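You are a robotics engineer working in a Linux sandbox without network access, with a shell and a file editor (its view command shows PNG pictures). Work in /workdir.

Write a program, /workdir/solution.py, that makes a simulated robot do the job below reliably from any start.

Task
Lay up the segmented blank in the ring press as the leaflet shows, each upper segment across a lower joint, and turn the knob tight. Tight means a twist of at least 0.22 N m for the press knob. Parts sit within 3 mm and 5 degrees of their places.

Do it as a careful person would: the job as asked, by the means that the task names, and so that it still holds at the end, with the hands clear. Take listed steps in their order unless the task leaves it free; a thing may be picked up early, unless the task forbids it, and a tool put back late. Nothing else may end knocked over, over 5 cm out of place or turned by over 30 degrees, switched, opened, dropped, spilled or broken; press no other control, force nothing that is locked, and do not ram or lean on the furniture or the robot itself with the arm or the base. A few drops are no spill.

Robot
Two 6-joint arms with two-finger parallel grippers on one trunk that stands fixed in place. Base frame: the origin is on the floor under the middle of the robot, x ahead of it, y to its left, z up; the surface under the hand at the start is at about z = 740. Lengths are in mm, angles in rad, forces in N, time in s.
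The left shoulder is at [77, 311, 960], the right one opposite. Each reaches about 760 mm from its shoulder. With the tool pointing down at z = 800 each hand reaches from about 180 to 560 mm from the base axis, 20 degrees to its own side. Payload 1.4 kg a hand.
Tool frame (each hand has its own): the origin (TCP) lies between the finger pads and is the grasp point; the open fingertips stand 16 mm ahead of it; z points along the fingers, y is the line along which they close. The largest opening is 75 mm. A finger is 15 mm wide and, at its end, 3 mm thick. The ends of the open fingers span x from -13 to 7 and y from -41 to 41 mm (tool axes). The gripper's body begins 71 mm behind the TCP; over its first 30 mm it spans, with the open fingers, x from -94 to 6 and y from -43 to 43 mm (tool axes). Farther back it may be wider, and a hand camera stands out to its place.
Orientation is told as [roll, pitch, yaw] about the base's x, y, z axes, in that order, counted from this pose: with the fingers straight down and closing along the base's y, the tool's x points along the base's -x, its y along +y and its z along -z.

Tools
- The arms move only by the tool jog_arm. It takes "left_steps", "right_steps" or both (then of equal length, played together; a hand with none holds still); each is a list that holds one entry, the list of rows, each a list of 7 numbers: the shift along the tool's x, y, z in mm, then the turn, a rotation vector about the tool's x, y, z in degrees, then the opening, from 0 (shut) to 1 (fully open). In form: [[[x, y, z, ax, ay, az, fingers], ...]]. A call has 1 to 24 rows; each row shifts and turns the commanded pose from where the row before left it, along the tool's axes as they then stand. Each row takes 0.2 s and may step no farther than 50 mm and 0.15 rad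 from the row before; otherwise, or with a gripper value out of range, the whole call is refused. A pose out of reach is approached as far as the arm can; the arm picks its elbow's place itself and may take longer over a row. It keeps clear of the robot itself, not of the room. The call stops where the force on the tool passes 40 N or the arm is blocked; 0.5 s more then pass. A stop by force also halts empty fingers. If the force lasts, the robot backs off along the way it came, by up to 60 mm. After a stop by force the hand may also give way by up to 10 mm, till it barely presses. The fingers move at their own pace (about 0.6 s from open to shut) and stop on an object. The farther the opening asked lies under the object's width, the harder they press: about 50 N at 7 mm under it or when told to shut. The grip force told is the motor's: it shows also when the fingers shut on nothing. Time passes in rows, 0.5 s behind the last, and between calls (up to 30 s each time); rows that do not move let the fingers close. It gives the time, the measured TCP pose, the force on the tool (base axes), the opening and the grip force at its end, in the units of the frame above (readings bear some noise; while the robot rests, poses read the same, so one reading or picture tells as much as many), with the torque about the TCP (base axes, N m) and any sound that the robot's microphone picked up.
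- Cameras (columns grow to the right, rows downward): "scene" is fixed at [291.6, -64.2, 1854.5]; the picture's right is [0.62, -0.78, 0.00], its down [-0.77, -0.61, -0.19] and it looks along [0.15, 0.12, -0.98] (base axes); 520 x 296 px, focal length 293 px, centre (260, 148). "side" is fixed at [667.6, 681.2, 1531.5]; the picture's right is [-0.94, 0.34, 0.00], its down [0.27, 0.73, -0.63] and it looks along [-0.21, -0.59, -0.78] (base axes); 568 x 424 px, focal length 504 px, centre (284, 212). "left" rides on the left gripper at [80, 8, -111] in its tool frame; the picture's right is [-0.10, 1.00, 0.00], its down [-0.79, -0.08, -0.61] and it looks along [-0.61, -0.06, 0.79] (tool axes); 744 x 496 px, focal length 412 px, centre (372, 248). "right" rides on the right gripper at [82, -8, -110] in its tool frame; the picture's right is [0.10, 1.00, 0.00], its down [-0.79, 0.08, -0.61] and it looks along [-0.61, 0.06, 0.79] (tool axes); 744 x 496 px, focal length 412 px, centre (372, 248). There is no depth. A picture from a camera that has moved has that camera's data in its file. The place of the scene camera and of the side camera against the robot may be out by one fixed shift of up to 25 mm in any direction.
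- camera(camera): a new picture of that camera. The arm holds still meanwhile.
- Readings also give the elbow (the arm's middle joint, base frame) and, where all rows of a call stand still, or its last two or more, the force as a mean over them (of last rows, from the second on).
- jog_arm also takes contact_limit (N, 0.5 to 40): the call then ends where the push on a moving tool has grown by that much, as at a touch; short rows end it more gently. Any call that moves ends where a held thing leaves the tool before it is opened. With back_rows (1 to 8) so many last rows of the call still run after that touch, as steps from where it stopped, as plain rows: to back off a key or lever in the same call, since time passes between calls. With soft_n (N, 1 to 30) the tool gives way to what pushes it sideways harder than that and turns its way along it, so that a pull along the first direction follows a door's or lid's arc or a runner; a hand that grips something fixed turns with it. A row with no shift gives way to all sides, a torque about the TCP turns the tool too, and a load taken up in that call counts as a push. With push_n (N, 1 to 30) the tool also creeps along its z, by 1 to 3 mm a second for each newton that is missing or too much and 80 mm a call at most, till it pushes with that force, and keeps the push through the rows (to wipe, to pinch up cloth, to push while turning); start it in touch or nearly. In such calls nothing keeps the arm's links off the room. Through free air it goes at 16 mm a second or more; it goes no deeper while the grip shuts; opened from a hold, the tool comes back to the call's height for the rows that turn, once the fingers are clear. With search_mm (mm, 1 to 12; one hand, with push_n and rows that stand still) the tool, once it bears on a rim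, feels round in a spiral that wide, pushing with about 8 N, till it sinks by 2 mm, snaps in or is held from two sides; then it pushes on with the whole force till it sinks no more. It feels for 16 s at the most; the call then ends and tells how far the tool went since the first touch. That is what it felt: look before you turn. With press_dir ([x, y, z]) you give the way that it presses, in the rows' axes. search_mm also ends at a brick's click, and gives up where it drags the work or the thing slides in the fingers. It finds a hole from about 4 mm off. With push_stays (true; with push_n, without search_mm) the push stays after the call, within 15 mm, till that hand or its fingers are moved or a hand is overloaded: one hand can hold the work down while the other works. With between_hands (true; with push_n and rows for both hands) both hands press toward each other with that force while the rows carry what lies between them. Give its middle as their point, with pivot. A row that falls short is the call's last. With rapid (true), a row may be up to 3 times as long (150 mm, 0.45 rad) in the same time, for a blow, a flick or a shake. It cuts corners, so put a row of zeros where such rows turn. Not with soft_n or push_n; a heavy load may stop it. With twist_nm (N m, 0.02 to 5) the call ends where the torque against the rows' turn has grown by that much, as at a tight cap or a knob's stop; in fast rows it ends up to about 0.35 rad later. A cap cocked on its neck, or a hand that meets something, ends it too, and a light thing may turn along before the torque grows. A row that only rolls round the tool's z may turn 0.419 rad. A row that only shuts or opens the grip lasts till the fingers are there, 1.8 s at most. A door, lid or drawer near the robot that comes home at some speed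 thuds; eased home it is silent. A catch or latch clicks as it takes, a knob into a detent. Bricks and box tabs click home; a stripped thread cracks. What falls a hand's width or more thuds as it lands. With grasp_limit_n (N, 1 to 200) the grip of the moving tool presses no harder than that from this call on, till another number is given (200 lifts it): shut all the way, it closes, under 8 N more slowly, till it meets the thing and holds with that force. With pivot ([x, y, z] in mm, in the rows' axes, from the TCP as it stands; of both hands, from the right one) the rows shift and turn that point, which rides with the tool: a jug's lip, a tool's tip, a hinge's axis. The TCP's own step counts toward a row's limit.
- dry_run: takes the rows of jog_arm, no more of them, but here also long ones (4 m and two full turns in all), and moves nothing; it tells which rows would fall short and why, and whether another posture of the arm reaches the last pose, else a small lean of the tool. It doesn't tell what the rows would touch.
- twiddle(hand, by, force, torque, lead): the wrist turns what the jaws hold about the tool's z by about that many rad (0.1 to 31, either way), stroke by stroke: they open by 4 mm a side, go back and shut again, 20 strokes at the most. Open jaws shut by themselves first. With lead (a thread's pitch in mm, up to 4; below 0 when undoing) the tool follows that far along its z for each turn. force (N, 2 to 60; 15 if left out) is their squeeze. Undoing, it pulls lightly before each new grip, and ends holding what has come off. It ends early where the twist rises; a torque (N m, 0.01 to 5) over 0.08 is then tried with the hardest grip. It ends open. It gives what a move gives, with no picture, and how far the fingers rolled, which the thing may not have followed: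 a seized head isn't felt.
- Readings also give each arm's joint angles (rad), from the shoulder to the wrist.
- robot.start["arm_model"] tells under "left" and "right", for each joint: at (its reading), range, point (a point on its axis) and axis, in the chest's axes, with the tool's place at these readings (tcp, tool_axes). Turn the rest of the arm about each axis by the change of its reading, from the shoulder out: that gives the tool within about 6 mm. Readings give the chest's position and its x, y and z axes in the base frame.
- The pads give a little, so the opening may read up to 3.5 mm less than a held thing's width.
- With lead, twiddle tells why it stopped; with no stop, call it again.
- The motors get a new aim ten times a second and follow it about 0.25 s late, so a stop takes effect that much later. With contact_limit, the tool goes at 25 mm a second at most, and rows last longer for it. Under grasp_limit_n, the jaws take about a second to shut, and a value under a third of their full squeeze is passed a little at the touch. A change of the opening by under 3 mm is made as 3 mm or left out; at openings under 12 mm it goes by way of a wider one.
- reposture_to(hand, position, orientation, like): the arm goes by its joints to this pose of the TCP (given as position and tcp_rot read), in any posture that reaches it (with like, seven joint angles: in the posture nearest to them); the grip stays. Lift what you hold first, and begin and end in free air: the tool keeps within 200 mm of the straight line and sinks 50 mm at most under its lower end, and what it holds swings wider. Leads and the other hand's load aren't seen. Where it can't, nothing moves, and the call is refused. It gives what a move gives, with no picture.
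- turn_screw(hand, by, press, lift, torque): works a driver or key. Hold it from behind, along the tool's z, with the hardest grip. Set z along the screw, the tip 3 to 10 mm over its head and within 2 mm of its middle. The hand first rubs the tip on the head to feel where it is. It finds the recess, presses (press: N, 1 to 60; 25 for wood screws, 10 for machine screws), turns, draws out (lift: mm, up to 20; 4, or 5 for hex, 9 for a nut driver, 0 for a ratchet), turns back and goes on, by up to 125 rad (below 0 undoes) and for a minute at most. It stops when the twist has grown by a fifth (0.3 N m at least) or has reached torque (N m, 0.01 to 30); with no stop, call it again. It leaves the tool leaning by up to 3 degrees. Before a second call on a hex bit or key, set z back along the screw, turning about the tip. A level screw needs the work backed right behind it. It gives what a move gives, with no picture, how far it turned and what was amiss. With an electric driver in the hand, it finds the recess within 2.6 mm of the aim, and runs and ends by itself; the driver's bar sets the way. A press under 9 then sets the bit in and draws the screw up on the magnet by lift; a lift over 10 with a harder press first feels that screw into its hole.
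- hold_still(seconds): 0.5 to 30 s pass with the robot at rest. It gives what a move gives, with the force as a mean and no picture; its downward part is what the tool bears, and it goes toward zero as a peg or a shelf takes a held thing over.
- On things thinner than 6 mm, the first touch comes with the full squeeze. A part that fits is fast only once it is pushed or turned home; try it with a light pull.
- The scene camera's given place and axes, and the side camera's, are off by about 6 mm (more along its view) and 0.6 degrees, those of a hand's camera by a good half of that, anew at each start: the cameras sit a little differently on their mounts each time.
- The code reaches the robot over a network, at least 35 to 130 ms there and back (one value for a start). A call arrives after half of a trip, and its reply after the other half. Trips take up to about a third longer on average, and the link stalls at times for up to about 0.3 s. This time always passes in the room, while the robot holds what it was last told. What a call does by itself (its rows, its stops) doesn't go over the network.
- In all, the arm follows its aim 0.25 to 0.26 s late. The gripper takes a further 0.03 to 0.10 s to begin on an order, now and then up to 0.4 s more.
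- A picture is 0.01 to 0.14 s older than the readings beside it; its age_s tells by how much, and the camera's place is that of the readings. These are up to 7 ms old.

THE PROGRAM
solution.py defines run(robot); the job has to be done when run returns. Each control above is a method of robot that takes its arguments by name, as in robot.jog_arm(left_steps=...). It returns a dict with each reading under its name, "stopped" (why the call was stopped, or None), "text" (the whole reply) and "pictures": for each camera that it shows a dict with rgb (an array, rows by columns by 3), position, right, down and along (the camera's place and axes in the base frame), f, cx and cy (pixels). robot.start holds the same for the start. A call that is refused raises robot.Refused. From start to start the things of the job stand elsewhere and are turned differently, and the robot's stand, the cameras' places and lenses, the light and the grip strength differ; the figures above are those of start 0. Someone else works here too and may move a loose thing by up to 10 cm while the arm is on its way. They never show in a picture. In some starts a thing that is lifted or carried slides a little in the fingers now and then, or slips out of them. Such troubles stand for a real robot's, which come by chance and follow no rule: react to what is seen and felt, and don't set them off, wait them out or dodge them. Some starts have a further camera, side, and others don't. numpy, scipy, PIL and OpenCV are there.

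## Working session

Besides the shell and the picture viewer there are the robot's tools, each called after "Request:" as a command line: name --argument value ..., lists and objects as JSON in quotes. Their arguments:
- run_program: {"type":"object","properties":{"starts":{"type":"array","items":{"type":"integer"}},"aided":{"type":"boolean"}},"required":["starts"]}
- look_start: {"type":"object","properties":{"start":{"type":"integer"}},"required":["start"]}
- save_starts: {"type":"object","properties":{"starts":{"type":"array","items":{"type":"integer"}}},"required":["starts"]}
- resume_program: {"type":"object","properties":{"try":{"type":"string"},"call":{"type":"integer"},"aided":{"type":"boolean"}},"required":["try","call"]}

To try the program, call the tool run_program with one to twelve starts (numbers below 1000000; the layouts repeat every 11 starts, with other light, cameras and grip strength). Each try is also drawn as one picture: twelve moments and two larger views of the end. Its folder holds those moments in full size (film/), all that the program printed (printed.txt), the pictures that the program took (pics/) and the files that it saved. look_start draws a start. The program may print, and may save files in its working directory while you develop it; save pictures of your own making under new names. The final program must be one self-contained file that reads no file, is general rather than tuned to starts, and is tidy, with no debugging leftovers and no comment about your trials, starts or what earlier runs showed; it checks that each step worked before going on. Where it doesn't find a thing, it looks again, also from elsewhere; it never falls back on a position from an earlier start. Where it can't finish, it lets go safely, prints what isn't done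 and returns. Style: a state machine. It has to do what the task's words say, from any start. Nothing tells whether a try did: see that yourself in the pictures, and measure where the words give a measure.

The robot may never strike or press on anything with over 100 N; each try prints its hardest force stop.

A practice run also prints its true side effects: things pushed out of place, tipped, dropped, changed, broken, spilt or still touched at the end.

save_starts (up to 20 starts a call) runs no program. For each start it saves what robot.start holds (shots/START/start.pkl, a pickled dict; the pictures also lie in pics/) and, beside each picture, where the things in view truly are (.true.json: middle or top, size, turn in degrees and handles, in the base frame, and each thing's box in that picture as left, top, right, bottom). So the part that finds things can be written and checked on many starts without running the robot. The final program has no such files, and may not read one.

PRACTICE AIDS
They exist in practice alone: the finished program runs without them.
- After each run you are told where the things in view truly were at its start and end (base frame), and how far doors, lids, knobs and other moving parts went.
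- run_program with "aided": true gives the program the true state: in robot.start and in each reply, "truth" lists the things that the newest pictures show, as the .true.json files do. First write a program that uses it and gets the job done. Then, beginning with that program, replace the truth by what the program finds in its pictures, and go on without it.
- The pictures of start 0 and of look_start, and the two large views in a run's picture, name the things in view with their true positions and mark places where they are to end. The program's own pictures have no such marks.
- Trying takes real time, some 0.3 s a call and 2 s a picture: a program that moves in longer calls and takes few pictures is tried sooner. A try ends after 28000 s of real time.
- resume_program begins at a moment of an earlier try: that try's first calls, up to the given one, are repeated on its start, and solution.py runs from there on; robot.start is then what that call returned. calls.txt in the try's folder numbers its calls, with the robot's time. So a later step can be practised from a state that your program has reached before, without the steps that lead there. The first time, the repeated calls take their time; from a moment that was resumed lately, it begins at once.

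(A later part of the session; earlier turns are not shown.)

```bash
cd /workdir && cat src/skills.py
```

```text
# --------------------------------------------------------------------------- moving and looking

class Mover:
    """Takes the arms around the scene and finds things with their cameras."""
    PRESS_VIEWS = ((330, 0, 15, 0), (300, 35, 35, 20), (240, 0, 60, -30), (300, -35, 35, 30), (360, -15, 45, -35), (250, 15, 45, 0))

    def __init__(self, robot):
        self.scene = Scene(robot)
        self.arms = self.scene.arms
        self.busy = list(self.arms)
        self.random = np.random.default_rng(0)

    def room(self, arm):
        other = self.scene.other(arm)
        return Room(self.scene, arm, [other.held], whole_hand(other.side, other.T, other.width))

    def move(self, arm, q, opening=None):
        """Takes the arm to the joints by a free way."""
        if arm.ease(q) < 0.5:
            raise Trouble(f"the {arm.name} arm does not reach that far")
        if arm not in self.busy:
            self.busy.append(arm)
        load = None if arm.held is None else apply(arm.in_hand, arm.held.shape.dots)
        arm.follow(self.room(arm).way(q, max(arm.width, opening or 0.0), load), opening=opening, corners=True)

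    def travel(self, arm, T, opening=None):
        """Takes the tool to the pose, the other arm having made room."""
        self.park(self.scene.other(arm))
        self.move(arm, arm.kin.inverse(T), opening)
        arm.regain()

    def withdraw(self, arm):
        arm.follow(Room(self.scene, arm).way_out(arm.width), 14)

    def clear(self, arm):
        """Lets go of anything that the hand does not carry, and takes it up out of the work."""
        if arm.held is None and arm.opening == 0 and arm.width > 3:
            arm.grip(arm.width + SPARE)
        if arm in self.busy and arm.T[2, 3] < MAT_Z + ROD_TOP + 30:
            self.withdraw(arm)

    def park(self, arm):
        if arm in self.busy:
            self.move(arm, arm.kin.inverse(tool_pose((290, 470 * arm.side, 950), 35 * arm.side, 10)))
            self.busy.remove(arm)

    def nearest_arm(self, spot):
        free = [arm for arm in self.arms if arm.held is None]
        return min(free, key=lambda arm: norm(spot - arm.kin.base))

    def look_at(self, arm, spot, distance, turn=0.0, steepest=15, spin=0.0, opening=0.0, alone=True):
        """A view of the spot, or None if the arm cannot get one."""
        if alone:
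            self.park(self.scene.other(arm))
        q = self.room(arm).viewpoint(spot, distance, turn, steepest, spin, opening)
        if q is None:
            return None
        self.move(arm, q)
        if arm.opening != opening:
            arm.grip(opening)
        return self.scene.look(arm)

    def calibrate(self):
        """Finds the press, and the errors of both arms from how they see it; tells whether all views agree."""
        scene, sightings = self.scene, []

        def sight(arm, view):
            fit = scene.sight_press(view) if view is not None else Fit(None)
            if fit.quality > 0.7:
                sightings.append((arm, arm.joints, inv(view.T) @ squared_up(fit.T)))
                scene.press = Thing(RING_PRESS, calibrate(self.arms, sightings)[0])
                if scene.first_sighting is None:
                    scene.first_sighting, scene.home = sightings[0], scene.press.T

        first_y = 60 if scene.press is None else scene.press.p[1]
        for distance, y in itertools.product((380, 320), (first_y, 220, -120, -260, 340)):
            spot = np.array([570, y, MAT_Z])
            if not sightings:
                sight(self.nearest_arm(spot), self.look_at(self.nearest_arm(spot), spot, distance))
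        if not sightings:
            return False
        first = sightings[0][0]
        for arm, views in ((first, self.PRESS_VIEWS[:-1]), (scene.other(first), self.PRESS_VIEWS), (first, self.PRESS_VIEWS[-1:])):
            for view in views:
                sight(arm, self.look_at(arm, scene.press.p + 20 * UP, *view))
        misses = calibrate(self.arms, sightings)[1]
        arm, joints, seen = scene.first_sighting
        home = arm.kin.forward(joints + arm.bend(joints)) @ arm.mount @ seen
        scene.given = scene.press.T
        scene.home = scene.given if norm((home - scene.given)[:2, 3]) < 10 else shift((*home[:2, 3], MAT_Z))
        LOG("CAL", len(sightings), misses.max(), scene.press.p, (scene.home - scene.given)[:2, 3])
        return misses.max() < 6 and all(sum(s[0] is arm for s in sightings) >= 3 for arm in self.arms)

    def survey(self):
        scene = self.scene
        for arm in sorted(self.arms, key=lambda arm: arm not in self.busy):
            ys = [y for y in scene.home[1, 3] + np.array([-360, -130, 130, 360]) if self.nearest_arm(np.array([500, y, MAT_Z])) is arm]
            for x, y in [(x, y) for x, way in ((660, 1), (510, -1), (360, 1)) for y in ys[::way]]:
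                view = self.look_at(arm, np.array([x, y, MAT_Z]), 340)
                if view is not None:
                    scene.take_stock(view)

    def take_stock(self, arm, view):
        """Takes stock from the view; a segment that has gone missing may lie askew, which a second view has to bear out."""
        scene = self.scene
        scene.take_stock(view)
        for kind in scene.missing():
            thing = scene.detect_askew(scene.colours(view), kind) if kind.shape is SEGMENT and kind in scene.maybe_askew else None
            if thing is not None:
                ray = thing.p - view.eye
                turn = -math.copysign(35, np.cross(thing.p - arm.kin.base, ray)[2])
                second = self.look_at(arm, thing.p, 265, turn, 25) or self.look_at(arm, thing.p, 300, -turn, 35)
                LOG("ASKEW", kind.name[:3], thing.p.round(), round(tilt_of(thing.T) / DEG), second and scene.bears_out(second, thing))
                if second is None or scene.bears_out(second, thing):
                    scene.things.append(thing)

    def look_over(self, spot, forget=0.0, vary=0.0):
        """Takes stock of the things around the spot, afresh of those within forget (mm); vary picks another view."""
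        scene, arm = self.scene, self.nearest_arm(spot)
        turn, steepest, spin = vary * self.random.uniform((-30, -10, -20), (30, 20, 20))
        view = (self.look_at(arm, spot, 265, turn, 25 + int(steepest), spin) or self.look_at(arm, spot, 320)
                or self.look_at(arm, spot, 400))
        if view is not None:
            stale = [t for t in scene.loose if norm((t.p - spot)[:2]) < forget]
            scene.forget(stale)
            self.take_stock(arm, view)
            for old, new in itertools.product(stale, scene.loose):
                if old.kind is new.kind and norm(old.p - new.p) < 45:
                    new.failures = max(new.failures, old.failures)

    def look_over_press(self, arm):
        """Finds the press from afar, and takes stock of what lies on it and around it."""
        scene, other = self.scene, self.scene.other(arm)
        turn, steepest = self.random.uniform((-25, 20), (25, 45))
        for eye, view in itertools.product((arm, other), ((290, turn, int(steepest)), (330, 0, 25), (400, 25, 35))):
            view = self.look_at(eye, scene.press.p + 25 * UP, *view, opening=Arm.OPEN)
            if view is not None and self.sees_press(view, 12):
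                return self.take_stock(eye, view)
        raise Trouble("the press is not to be seen")

    def sees_press(self, view, reach=6):
        """Corrects the pose of the press, which is sought farther off if it is not within reach (mm)."""
        scene, press = self.scene, self.scene.press
        fit = search(view, PRESS, [press.T], int(reach * view.scale_at(press.p)), (reach, reach, 3, 1.5, 1.5, 4), scene.bodies(press))
        if fit.quality < 0.6:
            LOG("press?", fit.quality)
            fit = max(fit, scene.sight_press(view), key=lambda fit: fit.quality)
        LOG("press", view, press, fit)
        if fit.quality < 0.55 or tilt_of(fit.T) > 5 * DEG:
            return False
        scene.move_press(squared_up(fit.T, yaw_of(press.T)))
        return True

    def refit(self, view, thing, reach):
        """Corrects the pose of a thing that lies within reach (mm) of where it was."""
        scene = self.scene
        if thing is scene.press:
            if not self.sees_press(view, reach):
                raise Trouble("the press is not where it was")
            return
        ray, others = unit(thing.p - view.eye), scene.bodies(thing)
        guesses = [shift(ray * depth) @ turned(thing.T, turn) for turn in (0, -6, 6) for depth in (0, -5, 5)]
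        fit = search(view, thing.shape, guesses, int(reach * view.scale_at(thing.p)), (reach, reach, 4, 6, 6, 10),
                     others + [scene.mat], keep=5)
        fit.quality *= scene.grounding(thing.shape, fit.T, others)
        if fit.quality < 0.7 and norm((thing.p - scene.press.p)[:2]) > 92:
            afresh = scene.find_afresh(view, thing)
            LOG("afresh", fit.quality, afresh.quality)
            fit = afresh if afresh.quality > fit.quality + 0.05 else fit
        LOG("refit", view, thing, fit)
        if fit.quality < 0.5:
            raise Trouble(f"the {thing.kind.name} is not where it was")
        thing.T = fit.T

    def sight_held(self, arm, view, first=False):
        """Finds the held thing in the hand, where it may have slid and turned since it was last seen."""
        thing = arm.held
        thing.T = arm.T @ arm.in_hand
        fit = self.fit_sunk(view, thing) if thing.shape is KNOB else self.fit_held(arm, view, first)
        LOG("held", view, thing, fit)
        if fit.quality < 0.4:
            raise Trouble(f"the {thing.kind.name} is not in the hand as it should be")
        thing.T, arm.in_hand = fit.T, inv(arm.T) @ fit.T

    def fit_sunk(self, view, thing):
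        """The best fit of a held thing whose distance the picture does not show: it is taken to slide only downwards."""
        fits = [refine(view, thing.shape, lifted(thing.T, -sunk), (0.1, 0.1, 4, 0.3, 0.3, 0.5), self.scene.bodies(thing),
                       reaches=(3, 2.2, 1.6, 1.6)) for sunk in (0, -2, 2, 4, 6, 8)]
        return max(fits, key=lambda fit: fit.quality - 0.008 * abs(fit.T[2, 3] - thing.p[2]))

    def fit_held(self, arm, view, first):
        thing = arm.held
        shape, others, axes = HELD_SEGMENT if thing.shape is SEGMENT else thing.shape, self.scene.bodies(thing), arm.T[:3, :3]

        def sought(swings, depths, reach):
            ray, pixels = unit(thing.p - view.eye), int(reach * view.scale_at(thing.p))
            guesses = [arm.T @ pose(about(1, swing * DEG)) @ arm.in_hand for swing in swings]
            guesses += [shift(ray * depth) @ thing.T for depth in depths]
            fits = [search(view, shape, [guess], pixels, (reach, 1.0, reach, 2, 8, 2), others, axes) for guess in guesses]
            return max(fits, key=lambda fit: fit.quality - 0.02 * ((fit.T - thing.T)[:3, 3] @ axes[:, 1]) ** 2)

        fit = refine(view, shape, thing.T, (1.5, 0.5, 1.5, 1, 2, 1), others, axes, reaches=(2.2, 1.6, 1.6, 1.6))
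        afresh = sought((0, -3, 3), (-2.5, 2.5), 6)
        if afresh.quality > fit.quality + (0.0 if first else 0.1):
            fit = afresh
        if fit.quality < 0.55:
            wider = sought((0, -8, 8, -16, 16, -25, 25), (-6, 6), 12)
            fit = wider if wider.quality > fit.quality + 0.05 else fit
        return fit


# --------------------------------------------------------------------------- handling loose things

class Handler(Mover):
    """Picks things up, puts them down and slides them over the table."""

    def reach_down(self, arm, thing, G, opening):
        """Brings the open fingers around the thing, to the pose G in the frame of its stance."""
        grasps, stance = thing.grasps, thing.stance
        self.travel(arm, lifted(stance @ G, LIFT), opening)
        for _ in range(3):
            self.refit(self.scene.look(arm), thing, 16)
            if thing.grasps is not grasps or norm(difference(stance, thing.stance)[3:]) > 20 * DEG:
                raise Misjudged(f"the {thing.kind.name} does not lie as it seemed to")
            if norm((thing.stance @ G - arm.T)[:2, 3]) < 7:
                break
            arm.line(lifted(thing.stance @ G, LIFT - 4))
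        goal = thing.stance @ G
        arm.settle(lifted(goal, (arm.T - goal)[2, 3]), arm.weights(goal[:3, :3], (6, 2, 8, 4, 8, 4)), 2)
        arm.line(lifted(goal, 2.5))
        arm.settle(goal, arm.weights(WORLD, (2.5, 2.5, 1.5, 3, 3, 3)))
        LOG("at grasp", difference(goal, arm.T))

    def pick(self, arm, thing, g):
        """Takes the thing with its grasp number g and lifts it."""
        G, width = thing.grasps.T[g], thing.grasps.width[g]
        self.reach_down(arm, thing, G, width + SPARE)
        arm.grip(0.0)
        LOG("width", arm.width)
        if abs(arm.width + 1.0 - width) > 3.5:
            raise Trouble(f"the fingers missed the {thing.kind.name}")
        arm.held, thing.seat = thing, None
        arm.in_hand = inv(nudged(G, difference(thing.stance @ G, arm.T) * [1, 0, 1, 0, 1, 0])) @ thing.in_stance
        arm.line(lifted(arm.T, LIFT - 2), 14)
        self.sight_held(arm, self.scene.look(arm), first=True)

    def let_go(self, arm, spare=SPARE):
        thing, arm.held = arm.held, None
        thing.T = arm.T @ arm.in_hand
        arm.grip(arm.width + spare)

    def put_down(self, arm, goal, T):
        """Sets the held thing down on the table, with the tool at the goal and the thing near the pose T."""
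        scene, thing = self.scene, arm.held
        self.travel(arm, lifted(goal, LIFT))
        self.sight_held(arm, scene.look(arm))
        arm.line(lifted(goal, -1.0 - min(scene.hover(thing.shape, goal @ arm.in_hand), 2.0)))
        self.let_go(arm)
        thing.T = pose(T[:3, :3], (*thing.p[:2], T[2, 3]))
        self.withdraw(arm)
        self.refit(scene.look(arm), thing, 8)

    def tip_over(self, arm, goal, way):
        """Stands the held segment on an edge, leaning to its flat side, and draws the fingers the given way from under it."""
        scene, thing = self.scene, arm.held
        self.travel(arm, lifted(goal, LIFT))
        self.sight_held(arm, scene.look(arm))
        goal = lifted(goal, -min(scene.hover(thing.shape, goal @ arm.in_hand), 3.0))
        arm.line(lifted(goal, 2), 8)
        arm.land(goal[2, 3] - 0.5, 3)
        LOG("tipping", scene.hover(thing.shape, arm.T @ arm.in_hand), tilt_of(arm.T @ arm.in_hand) / DEG)
        self.let_go(arm, TIPPING_SPARE)
        arm.line(shift(30 * way) @ arm.T, 6)
        self.withdraw(arm)

    def set_aside(self, arm):
        """Sets the held thing down as it is turned, on the freest spot of the table within reach."""
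        scene, thing = self.scene, arm.held
        tools = shift(scene.spots - (arm.T @ arm.in_hand)[:3, 3]) @ arm.T
        tools = shift(-np.outer(scene.hover(thing.shape, tools @ arm.in_hand), UP)) @ tools
        room = Room(scene, arm)
        free = room.reach(tools) * scene.may_lie(scene.spots) * room.gaps(scene.spots + 12 * UP)
< truncated lines 285-435 >
...T)
        for _ in range(3):
            if abs(miss[1]) > 0.6 or abs(miss[5]) > 1.6 * DEG:
                self.draw_in(arm, aim)
                thing.T = self.scene.press.T @ T
            offset, flat = self.sight_laid(arm, thing)
            miss = difference(self.scene.press.T @ T, thing.T)
            LOG("centred", miss)
            if not flat or abs(miss[1]) < 0.8 and abs(miss[5]) < 2.5 * DEG:
                break
            aim = nudged(aim, -0.4 * np.clip(miss, -1.5, 1.5) * [0, 1, 0, 0, 0, 1])
        return offset, flat

    def leave(self, arm, thing, offset, flat):
        """Takes the hand away from a laid segment, which keeps its seat only if it sits there."""
        LOG("LAID", thing.kind.name[:3], SEATS.index(thing.seat), offset, flat)
        if not flat or norm(offset[:2]) > 3.0:
            thing.seat, thing.failures = None, thing.failures + 1
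        self.withdraw(arm)

    def nudge(self, arm, thing, g, seat):
        """Puts right an upper segment that lies flat on its seat, without lifting it."""
        self.reach_down(arm, thing, thing.grasps.T[g], WIDE + SPARE)
        arm.in_hand, thing.seat = inv(thing.grasps.T[g]), seat
        self.sight_laid(arm, thing)
        along = difference(self.scene.press.T @ seat.T, thing.T)[0]
        self.leave(arm, thing, *self.centre(arm, thing, seat.near(along, self.between_neighbours(seat)[1])))

    def lay_segment(self, arm, seat):
        """Lays the held segment in its seat; it comes down outside its neighbours and goes in from there."""
        scene, thing = self.scene, arm.held
        up = 5.5 if seat.layer else 9.0
        aside = (10.0 if seat.layer else 6.5) * any(seat.adjoins(t.seat) for t in scene.laid)
        self.travel(arm, self.tool_for(arm, seat.near(out=aside, up=LIFT + 3)))
        self.sight_over_press(arm, 12)
        if not Room(scene, arm).space(self.tool_for(arm, seat.near(up=up)), arm.width + SPARE - 4):
            raise Trouble(f"the {thing.kind.name} is held in a way that leaves the hand no room")
        for attempt in range(2):
            above = self.tool_for(arm, seat.near(out=aside, up=LIFT))
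            if attempt or norm((above - arm.T)[:3, 3]) > 12:
                arm.line(above)
            if aside:
                arm.settle(above, arm.weights((scene.press.T @ seat.T)[:3, :3], (1.5, 3, 6, 3, 3, 2)))
            goal = self.tool_for(arm, seat.near(out=aside, up=up + 2))
            arm.line(goal, 8)
            if (arm.T - goal)[2, 3] < 7.5:
                break
        else:
            raise Trouble(f"something is in the way of the {thing.kind.name}")
        if seat.layer:
            along, out = self.between_neighbours(seat)
            self.touch_down(arm, seat.near(along, 8.5 if aside else out))
            self.let_go(arm)
            thing.seat = seat
            self.leave(arm, thing, *self.centre(arm, thing, seat.near(along, out)))
        else:
            self.hold_at(arm, seat.near(up=up), (0.8, 0.65, 2.0, 2.5, 1.5, 1.3), self.sight_over_press)
            LOG("rel", difference(scene.press.T @ seat.T, thing.T))
            self.let_go(arm)
            thing.seat, thing.T = seat, scene.press.T @ seat.T
            self.leave(arm, thing, *self.sight_laid(arm, thing))

    def inspect(self, layer):
        """Looks at a layer with both cameras and frees the seat of the segment that sits worst; tells whether all sit."""
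        scene, views = self.scene, []
        for arm in sorted(self.arms, key=lambda arm: arm not in self.busy):
            view, before = self.look_at(arm, scene.press.p + 30 * UP, 245, steepest=20, opening=Arm.OPEN), scene.press.T
            if view is not None and self.sees_press(view, 12):
                for earlier in views:
                    earlier.move(scene.press.T @ inv(before))
                views.append(view)
        if not views:
            raise Trouble("the press is not to be seen")
        views[-1].companions = views[:-1]
        things = [t for t in scene.laid if t.seat.layer == layer]

        def fault(thing):
            offset, flat = self.fit_laid(views[-1], thing)
            LOG("insp", SEATS.index(thing.seat), offset, flat)
            limits = np.array([2.5, 2.5, 3.5 * DEG])
            if layer:
                limits = np.array([2.6 if len(things) == 8 else 2.0, 1.2, 3 * DEG]) + min(thing.failures, 2) * np.array([0.1, 0.4, 0.5 * DEG])
            return (np.abs(offset[[0, 1, 5]] - (0, 0.5 * layer, 0)) / limits).max() + 2 * (not flat)

        faults = [fault(thing) for thing in things]
        worst = things[np.argmax(faults)]
        if max(faults) > 1:
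            LOG("UNSEATED", SEATS.index(worst.seat), max(faults))
            worst.seat, worst.failures = None, worst.failures + 1
        return max(faults) <= 1

    def sight_from_aside(self, arm):
        """Places the press against the held thing as the other arm's camera sees the two."""
        scene, thing = self.scene, arm.held
        view = scene.look(scene.other(arm))
        thing.T = expected = arm.T @ arm.in_hand
        guesses = [shift(unit(thing.p - view.eye) * depth) @ expected for depth in (0, -6, 6, -12, 12)]
        fit = search(view, thing.shape, guesses, int(16 * view.scale_at(thing.p)), (12, 12, 8, 4, 4, 0.1), keep=5)
        LOG("held", view, thing, fit)
        if fit.quality < 0.5:
            raise Trouble(f"the {thing.kind.name} is not to be seen over the rod")
        thing.T = fit.T
        scene.move_press(fit.T @ inv(expected) @ scene.press.T)
        self.refit(view, scene.press, 16)
        scene.move_press(expected @ inv(fit.T) @ scene.press.T)
        thing.T = expected

    def watch(self, arm):
        """Has the other arm look at the rod from its side."""
        watcher = self.scene.other(arm)
        for view in ((290, 0, 45), (320, 0, 40), (290, 20 * watcher.side, 45), (370, 0, 45)):
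            if self.look_at(watcher, self.scene.press.p + 60 * UP, *view, alone=False) is not None:
                return
        raise Trouble(f"the {watcher.name} camera gets no view of the rod")

    def lay_plate(self, arm, seat, turn):
        """Threads the held plate on the rod and lowers it on the ring."""
        scene, thing = self.scene, arm.held

        def at(up):
            return turned(seat.near(up=up), turn)

        def height():
            return difference(scene.press.T @ seat.T, thing.T)[2]

        self.travel(arm, self.tool_for(arm, at(seat.travel + 22)))
        self.sight_held(arm, scene.look(arm))
        self.watch(arm)
        self.sight_from_aside(arm)
        for _ in range(7):
            arm.line(self.tool_for(arm, at(seat.travel + 5)), 6)
            self.hold_at(arm, at(seat.travel + 3), (0.6, 0.6, 1.6, 1.2, 1.2, 20), self.sight_from_aside)
            arm.line(self.tool_for(arm, at(seat.travel - 12)), 4)
            self.sight_from_aside(arm)
            LOG("PLATE", difference(scene.press.T @ at(seat.travel), thing.T))
            if height() < seat.travel - 3.5:
                break
        else:
            raise Trouble("the plate does not go on the rod")
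        for over in (0, 3, 7, 12):
            before = height()
            arm.line(self.tool_for(arm, at(-over)), 5)
            self.sight_from_aside(arm)
            LOG("PLATE", difference(scene.press.T @ at(0), thing.T))
            if height() < 1.5 or before - 1.0 < height() < 4.0:
                break
        self.let_go(arm)
        thing.seat, thing.T = seat, scene.press.T @ at(0)
        self.withdraw(arm)
        view = scene.look(scene.other(arm))
        self.refit(view, scene.press, 16)
        self.refit(view, thing, 6)
        LOG("LAID plate", difference(scene.press.T @ at(0), thing.T))
        if height() > 3.5 or tilt_of(thing.T) > 4 * DEG:
            thing.seat = None
            raise Trouble("the plate does not lie flat on the ring")
        thing.T = pose(about(2, yaw_of(thing.T)), thing.p)

    def sight_over_plate(self, arm, reach=6):
        """Finds the plate's hub, and with it the rod, and the knob if it is held, with the hand's own camera."""
        scene = self.scene
        view, plate = scene.look(arm), scene.the(TOP_PLATE)
        if arm.held is not None:
            self.sight_held(arm, view)
        guesses = [shift(unit(plate.p - view.eye) * depth) @ plate.T for depth in reach * np.array([0, -0.5, 0.5, -1, 1])]
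        others = scene.bodies(plate, *(t for t in scene.laid if t.shape is SEGMENT))
        fit = search(view, PLATE, guesses, int(reach * view.scale_at(plate.p)), (reach, reach, 4, 1, 1, 0.1), others, keep=5)
        LOG("plate", view, plate, fit)
        if fit.quality < 0.45:
            raise Trouble("the plate is not where it was")
        scene.move_press(shift(apply(fit.T, PLATE_TOP * UP) - apply(plate.T, PLATE_TOP * UP)) @ scene.press.T)
        return view

    def turn_knob(self, arm, degrees, sink, **options):
        """Turns the gripped knob clockwise about the rod, aiming to sink meanwhile (mm); tells whether the twist rose."""
        knob, before = self.scene.the(STAR_KNOB), arm.T
        shares = np.linspace(0, 1, int(degrees / 8) + 2)[1:]
        shifts = np.outer(shares, -(sink + degrees * PITCH / 360) * UP)
        poses = pose(about(2, -shares * degrees * DEG), knob.p + shifts) @ shift(-knob.p) @ before
        try:
            arm.trace(poses, **options)
        except Stopped as stop:
            LOG("TWIST", stop, arm.moment * 100)
            if "torque" not in str(stop):
                raise
            return True
        finally:
            motion = arm.T @ inv(before)
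            knob.T, self.turned = rigid(motion @ knob.T), self.turned - yaw_of(motion) / DEG
        return False

    def start_knob(self, arm, seat, start, length):
        """Sets the held knob on the rod's end and gives it a first turn, which a light pull has to prove."""
        scene, knob = self.scene, arm.held
        on_end = turned(seat.near(up=seat.travel), start)
        self.travel(arm, self.tool_for(arm, lifted(on_end, 22)))
        self.sight_over_plate(arm, 12)
        ahead = unit((inv(scene.press.T) @ arm.T @ arm.mount)[:3, 2] * (1, 1, 0))
        for aside in (0, 2.2, -2.2, 0, 4, -4):
            T = shift(aside * ahead) @ on_end
            arm.line(self.tool_for(arm, lifted(T, 8)), 8)
            self.hold_at(arm, T, (0.8, 0.8, 1.8, 1.5, 1.5, 8), self.sight_over_plate, 4.5)
            arm.land(self.tool_for(arm, T)[2, 3] - 1.5, 3)
            LOG("KNOB", difference(scene.press.T @ on_end, arm.T @ arm.in_hand))
            self.turned = 0.0
            self.turn_knob(arm, min(length, 60), 4.0, step=25)
            low = arm.T
            LOG("KNOB", difference(scene.press.T @ on_end, arm.T @ arm.in_hand))
            arm.line(lifted(low, 8), 3)
            LOG("KNOB rise", (arm.T - low)[:3, 3])
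            if (arm.T - low)[2, 3] < 2.8:
                self.let_go(arm)
                knob.seat = seat
                return self.withdraw(arm)
            arm.line(lifted(arm.T, 5))
        raise Trouble("the knob does not take the thread")

    def sight_knob(self, arm):
        """Finds the knob on the rod; returns its offset from its seat on the hub."""
        scene, knob = self.scene, self.scene.the(STAR_KNOB)
        view = self.sight_over_plate(arm, 10)
        place = scene.press.T @ knob.seat.T
        level = pose(about(2, yaw_of(knob.T)), (*place[:2, 3], knob.p[2]))
        fit = search(view, KNOB, list(turned(level, (0, -15, 15, 30))), 8, (1.5, 1.5, 3, 1, 1, 15), scene.bodies(knob), keep=4)
        LOG("knob", view, knob, fit)
        if fit.quality < 0.4:
            raise Trouble("the knob is not on the rod")
        knob.T = pose(about(2, yaw_of(fit.T)), fit.T[:3, 3])
        return difference(place, knob.T)

    def steady(self, arm, T):
        """Sets the shut fingers on the plate, at the pose T, and leaves them pressing on it."""
        self.travel(arm, lifted(T, LIFT), 0.0)
        arm.line(lifted(T, 4), 8)
        arm.land(T[2, 3] - 4, 3)
        arm.bear_down(self.STEADYING_FORCE)
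        LOG("STEADY", (arm.T - T)[:3, 3], REC.reply[arm.name + "_wrist_force"])
        if (T - arm.T)[2, 3] > 12:
            raise Trouble("the fingers missed the plate")

    def stroke(self, arm, degrees):
        """One stroke at the knob with a light grip; tells whether the twist has stopped it, and a slow second try too.

        The strokes are quick while the knob runs freely, since the upper ring creeps as long as the fingers hold it.
        """
        knob, helper = self.scene.the(STAR_KNOB), self.scene.other(arm)
        pace = dict(step=90, rapid=True) if self.turned + degrees < self.FREE_TURN else dict(step=36, twist_nm=self.TWIST)
        try:
            arm.grip(0.0, grasp_limit_n=self.KNOB_GRIP)
            if not self.turn_knob(arm, degrees, 0.0, release=KNOB_OPENING, **pace):
                return False
            helper.command, before = helper.reading, self.turned
            tight = self.turn_knob(arm, 20, 0.0, step=9, opening=0.0, twist_nm=self.TWIST) and self.turned < before + 16
            LOG("again", self.turned - before, arm.width)
            if not tight:
                helper.bear_down(self.STEADYING_FORCE)
            return tight
        finally:
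            arm.grip(KNOB_OPENING, grasp_limit_n=200)

    def tighten(self, arm, G, start, length, prop):
        """Turns the knob down till it is tight, while the other hand, at the pose prop, steadies the plate."""
        scene, knob, helper = self.scene, self.scene.the(STAR_KNOB), self.scene.other(arm)
        LOG("STROKES", arm.name, round(tilt_of(G) / DEG), start, length)

        def tool(turn, up=1.5):
            return pose(about(2, yaw_of(scene.press.T) + turn * DEG), knob.p + up * UP) @ G

        self.steady(helper, prop)
        self.move(arm, arm.kin.inverse(tool(start, 25)), KNOB_OPENING)
        arm.regain()
        self.sight_knob(arm)
        arm.line(tool(start))
        heights = []
        while len(heights) < 8 or heights[-1] < heights[-8] - 0.5:
            offset = self.sight_knob(arm)
            heights.append(offset[2])
            turn, place, before = start - (start + 12 - offset[5] / DEG) % 60 + 12, knob.p, self.turned
            if abs(turn - start) > 14:
                arm.line(tool(turn))
            arm.settle(tool(turn), arm.weights(WORLD, (2, 2, 2, 4, 4, 5)), 2)
            tight = self.stroke(arm, max(turn - start + length, 20.0))
            LOG("STROKE", offset, round(turn - start), round(self.turned), knob.p - place, scene.press.p[:2], REC.reply[helper.name + "_wrist_force"][2])
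            knob.T = pose(about(2, yaw_of(knob.T)), place - (self.turned - before) * PITCH / 360 * UP)
            if tight and offset[2] < 3.0:
                self.withdraw(arm)
                return self.park(arm)
            arm.trace([tool(t) for t in np.linspace(turn - self.turned + before, start, 12)[1:]], 48)
        raise Trouble("the knob neither goes down nor gets tight")
```

```bash
cd /workdir && sed -n 283,437p src/skills.py
```

```text
        room = Room(scene, arm)
        free = room.reach(tools) * scene.may_lie(scene.spots) * room.gaps(scene.spots + 12 * UP)
        goal = tools[(free + 0.01 * room.reach(tools)).argmax()]
        self.put_down(arm, goal, goal @ arm.in_hand)

    def rake(self, thing, arm, T, stroke):
        """Sets the shut fingers behind the thing at the pose T and draws them along the stroke."""
        before = thing.T
        self.travel(arm, lifted(T, 26), 0.0)
        self.refit(self.scene.look(arm), thing, 16)
        if thing.shape is SEGMENT and norm(difference(before, thing.T)[3:]) > 20 * DEG:
            raise Misjudged(f"the {thing.kind.name} does not lie as it seemed to")
        T = shift((thing.T - before)[:3, 3]) @ T
        arm.line(T, 7)
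        arm.settle(T, arm.weights(WORLD, (3, 3, 2, 4, 4, 4)), 2)
        path = [(0.3, 0.0), (0.65, 0.0), (1.0, 0.0), (0.93, 3.0), (0.9, LIFT)]
        arm.trace([shift(share * stroke + height * UP) @ T for share, height in path], 6)
        arm.regain()
        thing.T = shift(stroke - 12 * unit(stroke)) @ thing.T

    def draw_press(self, arm, g, goal):
        """Slides the press by its rod to the goal."""
        scene, G = self.scene, ROD_GRASPS.T[g]
        self.reach_down(arm, scene.press, G, 30.0)
        arm.grip(0.0)
        LOG("width", arm.width)
        if not 3 < arm.width < 11:
            raise Trouble("the fingers missed the rod")
        hold, aim = inv(scene.press.T) @ arm.T, goal
        for _ in range(5):
            arm.line(aim @ hold, 6)
            guess = arm.T @ inv(hold)
            scene.move_press(pose(about(2, yaw_of(guess)), (*guess[:2, 3], MAT_Z)))
            self.refit(scene.look(arm), scene.press, 14)
            miss = difference(scene.press.T, goal)
            LOG("DRAWN", miss)
            if norm(miss[:2]) < 6 and abs(miss[5]) < 3 * DEG:
                break
            hold = inv(scene.press.T) @ arm.T
            aim = nudged(goal, 0.3 * miss * [1, 1, 0, 0, 0, 1])
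        arm.grip(30.0)
        self.refit(scene.look(arm), scene.press, 8)
        self.withdraw(arm)


# --------------------------------------------------------------------------- building up in the press

class Worker(Handler):
    """Lays the parts in the press and turns the knob."""
    TWIST, KNOB_GRIP, STEADYING_FORCE = 0.3, 12.0, 10.0
    # How far (degrees) the knob surely runs from the rod's end before it bears on the hub, and how far it has run.
    FREE_TURN, turned = 1760.0, 0.0

    def tool_for(self, arm, T):
        """The pose of the tool that puts the held thing at the pose T in the press's frame."""
        return self.scene.press.T @ T @ inv(arm.in_hand)

    def sight_over_press(self, arm, reach=6):
        """Finds the held thing and the press in one picture of the hand's own camera."""
        view = self.scene.look(arm)
        self.sight_held(arm, view)
        self.refit(view, self.scene.press, reach)

    def hold_at(self, arm, T, slack, sight, height=0.0, looks=5):
        """Brings the held thing by sight to a pose in the press's frame, or to a height from which to land there."""
        scene = self.scene
        for left in range(looks, -1, -1):
            sight(arm)
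            goal, weights = arm.above(self.tool_for(arm, T), height), arm.weights((scene.press.T @ T)[:3, :3], slack, height > 0)
            misses = weights @ arm.twist(arm.T, goal)
            LOG("hold", difference(scene.press.T @ T, arm.held.T), misses.round(1).tolist())
            if np.abs(misses).max() < 1.15 or not left:
                return
            if (goal - arm.T)[2, 3] > 1.4 * slack[2]:
                arm.line(lifted(goal, 2), 7)
            arm.settle(goal, weights)

    def touch_down(self, arm, T):
        """Sets the held segment down on the lower ring near the pose T, again if it is off along the ring."""
        for attempt in range(3):
            if attempt:
                arm.line(lifted(arm.T, 7), 5)
            self.hold_at(arm, T, (0.6, 1.5, 2.0, 2.0, 1.5, 1.8), self.sight_over_press, 5.5)
            arm.land(self.tool_for(arm, T)[2, 3])
            self.sight_over_press(arm)
            miss = difference(self.scene.press.T @ T, arm.held.T)
            LOG("landed", miss)
            if abs(miss[0]) < 1.0 + 0.4 * attempt and abs(miss[1]) < 3.0 and miss[2] < 2.4:
                return

    def draw_in(self, arm, T):
        """Closes the fingers once more on the segment they have let go, which draws it in to the pose T."""
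        scene = self.scene
        for left in range(4, -1, -1):
            goal = lifted(self.tool_for(arm, T), 1.5)
            weights = arm.weights((scene.press.T @ T)[:3, :3], (2.0, 0.5, 2.5, 2.5, 4.0, 1.1))
            LOG("draw in", (weights @ arm.twist(arm.T, goal)).round(1).tolist())
            if np.abs(weights @ arm.twist(arm.T, goal)).max() < 1.15 or not left:
                break
            arm.settle(goal, weights)
            self.refit(scene.look(arm), scene.press, 6)
        arm.grip(0.0)
        LOG("width", arm.width)
        arm.grip(WIDE + SPARE - 2)

    def between_neighbours(self, seat):
        """How far along the ring and outwards from an upper seat a segment has some play between its neighbours."""
        scene = self.scene
        neighbours = [t.body for t in scene.laid if seat.adjoins(t.seat)]

        def merit(place):
            play = scene.gap(SEGMENT, scene.press.T @ seat.near(*place), neighbours)
            return min(play, 0.8) - 0.1 * math.hypot(place[0], place[1] - 0.6) ** 2

        return max(itertools.product(np.arange(-3, 4) * 0.3, np.arange(2, 6) * 0.3), key=merit)

    def fit_laid(self, view, thing):
        """Finds a segment in or on its seat; returns its offset from there, and whether it lies flat."""
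        scene, seat = self.scene, thing.seat
        neighbours = [t for t in scene.laid if seat.layer and seat.adjoins(t.seat)]
        others = scene.bodies(thing, *neighbours) + [(SEGMENT.solids, t.T, -1.0) for t in neighbours]
        place = scene.press.T @ seat.T

        def sought(poses, reach, spread):
            return search(view, SEGMENT, [scene.press.T @ seat.near(*at) for at in poses], reach, spread, others, place[:3, :3])

        def merit(fit):
            sunk = -THICK / 2 - apply(inv(place) @ fit.T, SEGMENT.corners)[:, 2].min()
            return fit.quality - (fit in odd) * (0.15 if seat.layer else 0.06) - 0.05 * max(sunk - 1.0, 0.0)

        if seat.layer:
            spread, leans = (2, 2, 0.3, 0.3, 0.3, 3), ((-5, 0, 0, 0), (6, 0, 0, 0), (2, 6, 0, 14), (2, 6, 0, -14))
            usual = [refine(view, SEGMENT, scene.press.T @ seat.near(0, out), spread, others, place[:3, :3],
                            reaches=(4, 3, 2.2, 1.6, 1.6, 1.6)) for out in (0.5, 2.5)]
            odd = [sought([(along, 0.5) for along in (0, -2, 2)], 7, spread)]
        else:
            leans = ((1.5, 3, 14, 0), (-1.5, 3, -14, 0), (0, 2.5, 0, -6), (0, 2.5, 0, 6), (2, 5.6, 0, 0))
            usual, odd = [sought([(0,), (-2,), (2,)], 4, (1, 0.6, 0.3, 0.3, 0.3, 1))], []
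        odd += [sought([(0, *lean)], 7, (3, 3, 3, 6, 6, 3)) for lean in leans]
        LOG("fits", *[x for fits in (usual, odd) for fit in [max(fits, key=lambda fit: fit.quality)] for x in (fit.quality, difference(place, fit.T))])
        fit = max(usual + odd, key=merit)
        LOG("laid", view, thing, fit)
        thing.T, offset = fit.T, difference(place, fit.T)
        return offset, fit.quality > 0.33 and offset[2] < 3.6 and norm(offset[3:5]) < 7.5 * DEG

    def sight_laid(self, arm, thing):
        view = self.scene.look(arm)
        self.refit(view, self.scene.press, 6)
        return self.fit_laid(view, thing)

    def centre(self, arm, thing, T):
        """Draws the upper segment between the open fingers in to the pose T, till it is seen to lie there."""
        aim, miss = T, difference(self.scene.press.T @ T, thing.T)
        for _ in range(3):
            if abs(miss[1]) > 0.6 or abs(miss[5]) > 1.6 * DEG:
```

```bash
cd /workdir && cat src/job.py tmp/harness.py
```

```text
# --------------------------------------------------------------------------- the job

class Job:
    """The state machine: each state does its part and returns the next state, or None at the end."""
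    MOST_STATES, MOST_FAILURES, MOST_SEARCHES = 500, 12, 27

    def __init__(self, worker):
        self.worker, self.scene = worker, worker.scene
        self.planner = Planner(self.scene)
        self.transfer, self.press_goal = None, None
        self.inspected, self.tight, self.undone = set(), False, "the work took too many steps"
        self.calibrations = self.searches = self.troubles_in_a_row = 0
        self.spot = np.array([570, 0, MAT_Z])

    def run(self, state):
        for _ in range(self.MOST_STATES):
            if state is None:
                break
            try:
                LOG("state", state.__name__)
                state = state()
                self.troubles_in_a_row = 0
            except Trouble as trouble:
                LOG("TROUBLE", trouble)
                self.troubles_in_a_row += 1
                state = self.think_again if isinstance(trouble, Misjudged) else self.recover
                state = state if self.troubles_in_a_row < 6 else self.give_up(trouble)
            if STOP(self): break  # dev
        self.finish()

    def give_up(self, why):
        self.undone = why

    def calibrate(self):
        self.calibrations += 1
        if self.worker.calibrate() or self.calibrations > 3:
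            return self.survey if self.scene.press is not None else self.give_up("the press was not found")
        return self.calibrate

    def survey(self):
        self.worker.survey()
        LOG("FOUND", len(self.scene.things), [k.name for k in self.scene.missing()])
        return self.choose

    def search(self):
        """Looks on the press, or where the table has been seen least."""
        self.searches += 1
        if self.searches > self.MOST_SEARCHES // 3:
            self.scene.maybe_askew.update(PARTS)
        if self.searches % 3 == 0:
            self.worker.look_over_press(self.scene.arms[self.searches % 2])
        else:
            self.worker.look_over(self.scene.least_seen(self.spot), vary=1.0)
        LOG("SEARCH", [k.name for k in self.scene.missing()])
        return self.choose

    def choose(self):
        """Decides what has to be done next."""
        save(self.worker, self)  # dev
        scene, planner = self.scene, self.planner
        self.transfer, seats = None, scene.next_seats()
        if not seats:
            return self.tighten
        for thing in [scene.press, *scene.things]:
            if thing.failures > self.MOST_FAILURES:
                return self.give_up(f"the {thing.kind.name} could not be handled")
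        kind = seats[0].kind
        things = [t for t in scene.loose if t.kind is kind]
        if not scene.missing():
            self.searches = 0
        elif self.searches < (self.MOST_SEARCHES // 3 if things else self.MOST_SEARCHES):
            return self.search
        if not things:
            return self.give_up(f"no further {kind.name} was found")
        if scene.strays:
            stray = max(scene.strays, key=lambda t: t.p[2] - 5 * t.failures)
            return self.bring([stray], scene.seats_for(stray, seats))
        if kind in (MAPLE, PADAUK, TOP_PLATE) and kind not in self.inspected and not any(t.kind is kind for t in scene.laid):
            return self.inspect
        if self.press_goal is None and planner.press_ease(scene.press.T[None])[0] < 15 - 2 * scene.press.failures:
            self.press_goal = planner.working_pose()
        if self.press_goal is not None:
            blockers = planner.blockers(self.press_goal)
            return self.shift_aside(blockers[0]) if blockers else self.draw_press
        for thing in scene.loose:
            if thing.failures < self.MOST_FAILURES / 2 and (not thing.upright or planner.handiness(thing) < 0.3):
                return self.shift_aside(thing)
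        return self.bring(things, seats)

    def bring(self, things, seats):
        """Has one of the things laid in one of the seats, or else put where it can be taken from."""
        ready = [t for t in things if seats and t.kind is seats[0].kind and t.upright]
        self.transfer = self.planner.direct(ready, seats) if ready else None
        if self.transfer is not None:
            return self.nudge if self.only_off_centre(self.transfer.thing, self.transfer.seat) else self.pick
        return self.shift_aside(min(things, key=lambda t: norm(t.p - self.scene.press.p) + 100 * t.failures))

    def only_off_centre(self, thing, seat):
        """Whether an upper segment lies so nearly on its seat that it need not be lifted."""
        offset = np.abs(difference(self.scene.press.T @ seat.T, thing.T))
        return seat.layer == 1 and thing.failures < 3 and (offset < (2, 6, 2.5, 5 * DEG, 5 * DEG, 12 * DEG)).all()

    def staging(self, thing, begun=None):
        scene = self.scene
        seats = next(step for step in [scene.next_seats(), *map(scene.open_seats, LEAFLET)] if step and step[0].kind is thing.kind)
        return self.planner.staging(thing, seats, scene.press.T if self.press_goal is None else self.press_goal, begun)

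    def shift_aside(self, thing):
        """Has the thing put on a free spot, or raked if it cannot be grasped."""
        thing.failures += 0.5
        self.transfer = self.staging(thing)
        if self.transfer is not None:
            return self.pick
        self.transfer, self.spot = Transfer(thing), thing.p
        if thing in self.scene.strays and self.scene.press.failures < self.MOST_FAILURES / 3:
            self.scene.press.failures += 1
            raise Trouble(f"the {thing.kind.name} on the press cannot be grasped")
        return self.rake

    def pick(self):
        transfer = self.transfer
        self.spot = transfer.thing.p
        LOG("pick", transfer.thing.kind.name[:3], transfer.thing.p.round(), transfer.arm.name, transfer.grasp, transfer.seat and SEATS.index(transfer.seat))
        self.worker.pick(transfer.arm, transfer.thing, transfer.grasp)
        if transfer.seat is None:
            return self.put_down
        return {TOP_PLATE: self.lay_plate, STAR_KNOB: self.start_knob}.get(transfer.thing.kind, self.lay_segment)

    def put_down(self):
        transfer = self.transfer
        self.spot, goal = transfer.T[:3, 3], transfer.T @ transfer.grasps.T[transfer.grasp]
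        if transfer.T[2, 2] > 0.8:
            self.worker.put_down(transfer.arm, goal, transfer.T @ transfer.in_stance)
        else:
            self.worker.tip_over(transfer.arm, goal, transfer.T[:3, 2])
            self.worker.look_over(self.spot, 40)
            LOG("TIPPED", *[(t.p - self.spot, round(tilt_of(t.T) / DEG)) for t in self.scene.loose if norm(t.p - self.spot) < 60])
        LOG("STAGED", transfer.thing.kind.name[:3], transfer.thing.p.round())
        return self.choose

    def lay_segment(self):
        self.inspected.clear()
        self.spot = self.scene.press.p
        self.worker.lay_segment(self.transfer.arm, self.transfer.seat)
        return self.choose

    def nudge(self):
        transfer, self.spot = self.transfer, self.scene.press.p
        self.inspected.clear()
        self.worker.nudge(transfer.arm, transfer.thing, transfer.grasp, transfer.seat)
        return self.choose

    def inspect(self):
        if self.worker.inspect(max(t.seat.layer for t in self.scene.laid)):
            self.inspected.add(self.scene.next_seats()[0].kind)
        return self.choose

    def lay_plate(self):
        arm, seat = self.transfer.arm, self.transfer.seat
        self.spot = self.scene.press.p
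        self.worker.lay_plate(arm, seat, self.planner.best_turn(arm, seat))
        return self.choose

    def start_knob(self):
        arm, seat = self.transfer.arm, self.transfer.seat
        start, length, _ = self.planner.swing(arm, inv(arm.in_hand), seat.travel + 22)
        if not length:
            raise Trouble("the knob is held in a way that does not reach the rod")
        self.spot = self.scene.press.p
        self.worker.start_knob(arm, seat, start, length)
        return self.choose

    def tighten(self):
        knob = self.scene.the(STAR_KNOB)
        self.transfer, self.spot = Transfer(knob), self.scene.press.p
        arm, G, start, length = self.planner.knob_stroke()
        prop = self.planner.prop(arm, G, start, length) if length else None
        if prop is None or knob.failures > self.MOST_FAILURES:
            return self.give_up("the knob could not be turned")
        PROBE(self, "before")  # dev
        self.worker.tighten(arm, G, start, length, prop)
        self.tight = True
        LOG("TIGHT", self.worker.turned)
        PROBE(self, "after")  # dev
        return None

    def rake(self):
        thing = self.transfer.thing
        plan = self.planner.rake(thing)
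        if plan is None:
            raise Trouble(f"the {thing.kind.name} is out of reach")
        before = thing.p  # dev
        LOG("RAKE", thing.kind.name[:3], thing.p.round(), round(tilt_of(thing.T) / DEG), plan[0].name, plan[2][:2].round(), round(tilt_of(plan[1]) / DEG))
        self.worker.rake(thing, *plan)
        self.worker.look_over(thing.p, 30, vary=0.5)
        LOG("  NOW", *[(t.p - before, round(tilt_of(t.T) / DEG)) for t in self.scene.loose if t.kind is thing.kind and norm(t.p - thing.p) < 80])
        return self.choose

    def draw_press(self):
        self.transfer, self.press_goal = self.planner.rod_grasp(self.press_goal), None
        self.spot = self.scene.press.p
        self.scene.press.failures += 1
        if self.transfer is None:
            raise Trouble("the press is out of reach")
        self.worker.draw_press(self.transfer.arm, self.transfer.grasp, self.transfer.T)
        return self.choose

    def think_again(self):
        self.transfer.thing.failures += 0.5
        return self.choose

    def recover(self):
        """After any trouble: frees the hands and looks again at the press and at the place of the trouble."""
        scene, worker, transfer = self.scene, self.worker, self.transfer
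        if scene.press is None:
            return self.calibrate
        if transfer is not None:
            transfer.thing.failures += 1
        for arm in scene.arms:
            if arm.held is not None and arm.width < 12:
                LOG("LOST", arm.held.kind.name)
                scene.forget([arm.held])
                self.spot, arm.held = arm.T[:3, 3] * (1, 1, 0) + MAT_Z * UP, None
                scene.unseen[:] = 1.0
            worker.clear(arm)
        if transfer is not None and transfer.arm is not None and transfer.arm.held is not None:
            if self.staging(transfer.thing, transfer) is None:
                return self.give_up(f"there is no room to put the {transfer.thing.kind.name} down")
            return self.put_back
        return self.look_again

    def put_back(self):
        self.put_down()
        return self.look_again

    def look_again(self):
        scene = self.scene
        self.transfer, self.searches = None, 0
        self.inspected.clear()
        scene.forget(scene.strays)
        if norm((self.spot - scene.press.p)[:2]) > 90:
            self.worker.look_over(self.spot, 35, vary=1.0)
        self.worker.look_over_press(scene.arms[self.worker.random.integers(2)])
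        return self.choose

    def finish(self):
        """Takes the hands away, empty, and tells what is not done."""
        for arm in self.scene.arms:
            try:
                self.worker.clear(arm)
                if arm.held is not None:
                    self.worker.set_aside(arm)
                self.worker.park(arm)
            except Trouble as trouble:
                print(f"The {arm.name} hand is not clear: {trouble}.")
        if not self.tight:
            left = [seat.kind.name for step in LEAFLET for seat in self.scene.open_seats(step)]
            print(f"Not done: {self.undone}. Not laid: {', '.join(left) or 'nothing'}. The knob is not known to be tight.")


# ---- dev harness
import pickle, os, time, re
np.set_printoptions(precision=1, suppress=True, linewidth=200)
class Rec:
    def __init__(s, robot): s.r = robot; s.start = robot.start; s.Refused = robot.Refused; s.n = 0; s.t = robot.start['time']; s.truth = None; s.reply = robot.start
    def __getattr__(s, name):
        def call(**kw):
            s.n += 1; r = getattr(s.r, name)(**kw); s.t = r.get('time', s.t); s.truth = r.get('truth', s.truth)
            if name != 'camera': s.reply = r
            m = re.search(r'[^\n]{0,40}(sound|hear|thud|click|crack|microphone)[^\n]{0,60}', str(r.get('text', '')), re.I)
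            if m: LOG('SOUND', m.group(0))
            return r
        return call
SEATS = [None] + sum(LEAFLET, [])
REC = None; VERB = 1; OUT = None; NPIC = [0]
def LOG(tag, *a):
    if len(a) == 3 and isinstance(a[0], View):
        view, thing, fit = a
        if getattr(view, 'im', None) is None: view.im = np.ascontiguousarray(cv2.resize(view.smooth[:, :, ::-1].astype(np.uint8), None, fx=1.5, fy=1.5)); view.k = REC.n
        o = Outline(view, thing.shape, fit.T, [] if tag == 'held' else REC.W.scene.bodies(thing), 5.0)
        for p in (o.seen_at(fit.T)[0] if len(o) else []): cv2.circle(view.im, tuple(int(((x + .5) * 1.5 - .5) * 16) for x in p), 12, (0, 255, 0) if tag != 'press' else (255, 0, 255), -1, cv2.LINE_AA, 4)
        cv2.imwrite(f'v{view.k:04d}.jpg', view.im[::-1, ::-1])
        d = difference(thing.T, fit.T); d[3:] /= DEG
        txt = f'{tag} q{fit.quality:.2f} s{fit.seen:.2f} d{d}'
    else:
        txt = tag + ' ' + ' '.join(str(np.r_[x[:3], x[3:] / DEG]) if isinstance(x, np.ndarray) and x.shape == (6,) else '%.2f' % x if isinstance(x, float) else str(x) for x in a)
    line = f'[{REC.n} {REC.t:.0f}s] {txt}'
    open('log.txt', 'a').write(line + '\n')
    if tag in PRINTED: print(line)
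def save(W, J=None):
    S = W.scene
    arms = [{k: v for k, v in a.__dict__.items() if k not in ('robot', 'kin', 'told', 'held')} | dict(held=S.things.index(a.held) if a.held else None) for a in S.arms]
    extra = {k: v for k, v in S.__dict__.items() if isinstance(v, (np.ndarray, float, int))}
    pickle.dump(dict(arms=arms, press=S.press.T, extra=extra, things=[(t.kind.name, t.T, t.trust, SEATS.index(t.seat)) for t in S.things], job=J and dict(inspected=[k.name for k in J.inspected], searches=J.searches, spot=J.spot, pf=S.press.failures, f=[t.failures for t in S.things]), busy=[S.arms.index(a) for a in W.busy], n=REC.n, start=REC.first), open(f'state{REC.n}.pkl', 'wb'))
    LOG('saved', REC.n)
def begin(robot, resume=None):
    global REC
    REC = Rec(robot); REC.first = {k: v for k, v in robot.start.items()}
    if resume:
        D = pickle.load(open(resume, 'rb')); REC.start = REC.first = D['start']; REC.n = D['n']
    REC.W = W = Worker(REC); S = W.scene
    if resume:
        kinds = {k.name: k for k in PARTS}; S.press = Thing(RING_PRESS, D['press']); S.__dict__.update(D['extra'])
        for k, T, trust, st in D['things']: S.things.append(Thing(kinds[k], T, trust)); S.things[-1].seat = SEATS[st]
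        for a, d in zip(S.arms, D['arms']):
            a.__dict__.update(d); a.set_errors(a.errors); a.held = None if d['held'] is None else S.things[d['held']]
        W.busy = [S.arms[i] for i in D['busy']]; W.saved = D.get('job')
    return W
LIMIT = [1400, 14]
def STOP(J):
    if REC.n > LIMIT[0] or open('log.txt').read().count('TROUBLE') > LIMIT[1]: print('dev limit'); return True
    return False
PRINTED = ('TROUBLE', 'REFUSED', 'LOST')
def PROBE(*a): pass
def job_of(W):
    J = Job(W); d = getattr(W, 'saved', None)
    if d:
        J.inspected = {k for k in PARTS if k.name in d['inspected']}; J.searches = d['searches']; J.spot = d['spot']; W.scene.press.failures = d['pf']
        for t, f in zip(W.scene.things, d['f']): t.failures = f
    return J
RESUME = None
def run(robot):
    W = begin(robot, RESUME); J = job_of(W)
    if RESUME: return J.run(J.choose)
    for a in W.scene.arms: a.mount = find_mount(a, robot.start['pictures'][a.name]).T
    J.run(J.calibrate)
_tap = Arm.tap
def tap_logged(a, steps, learn=True):
    q, T = a.q, a.T; _tap(a, steps, learn)
    open('taps.txt', 'a').write(' '.join('%.3f' % x for x in [REC.n, a.side, learn, a.held is not None, *(q / DEG), *(steps / DEG), *((a.q - q) / DEG), *(a.T - T)[:3, 3]]) + '\n')
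Arm.tap = tap_logged
```

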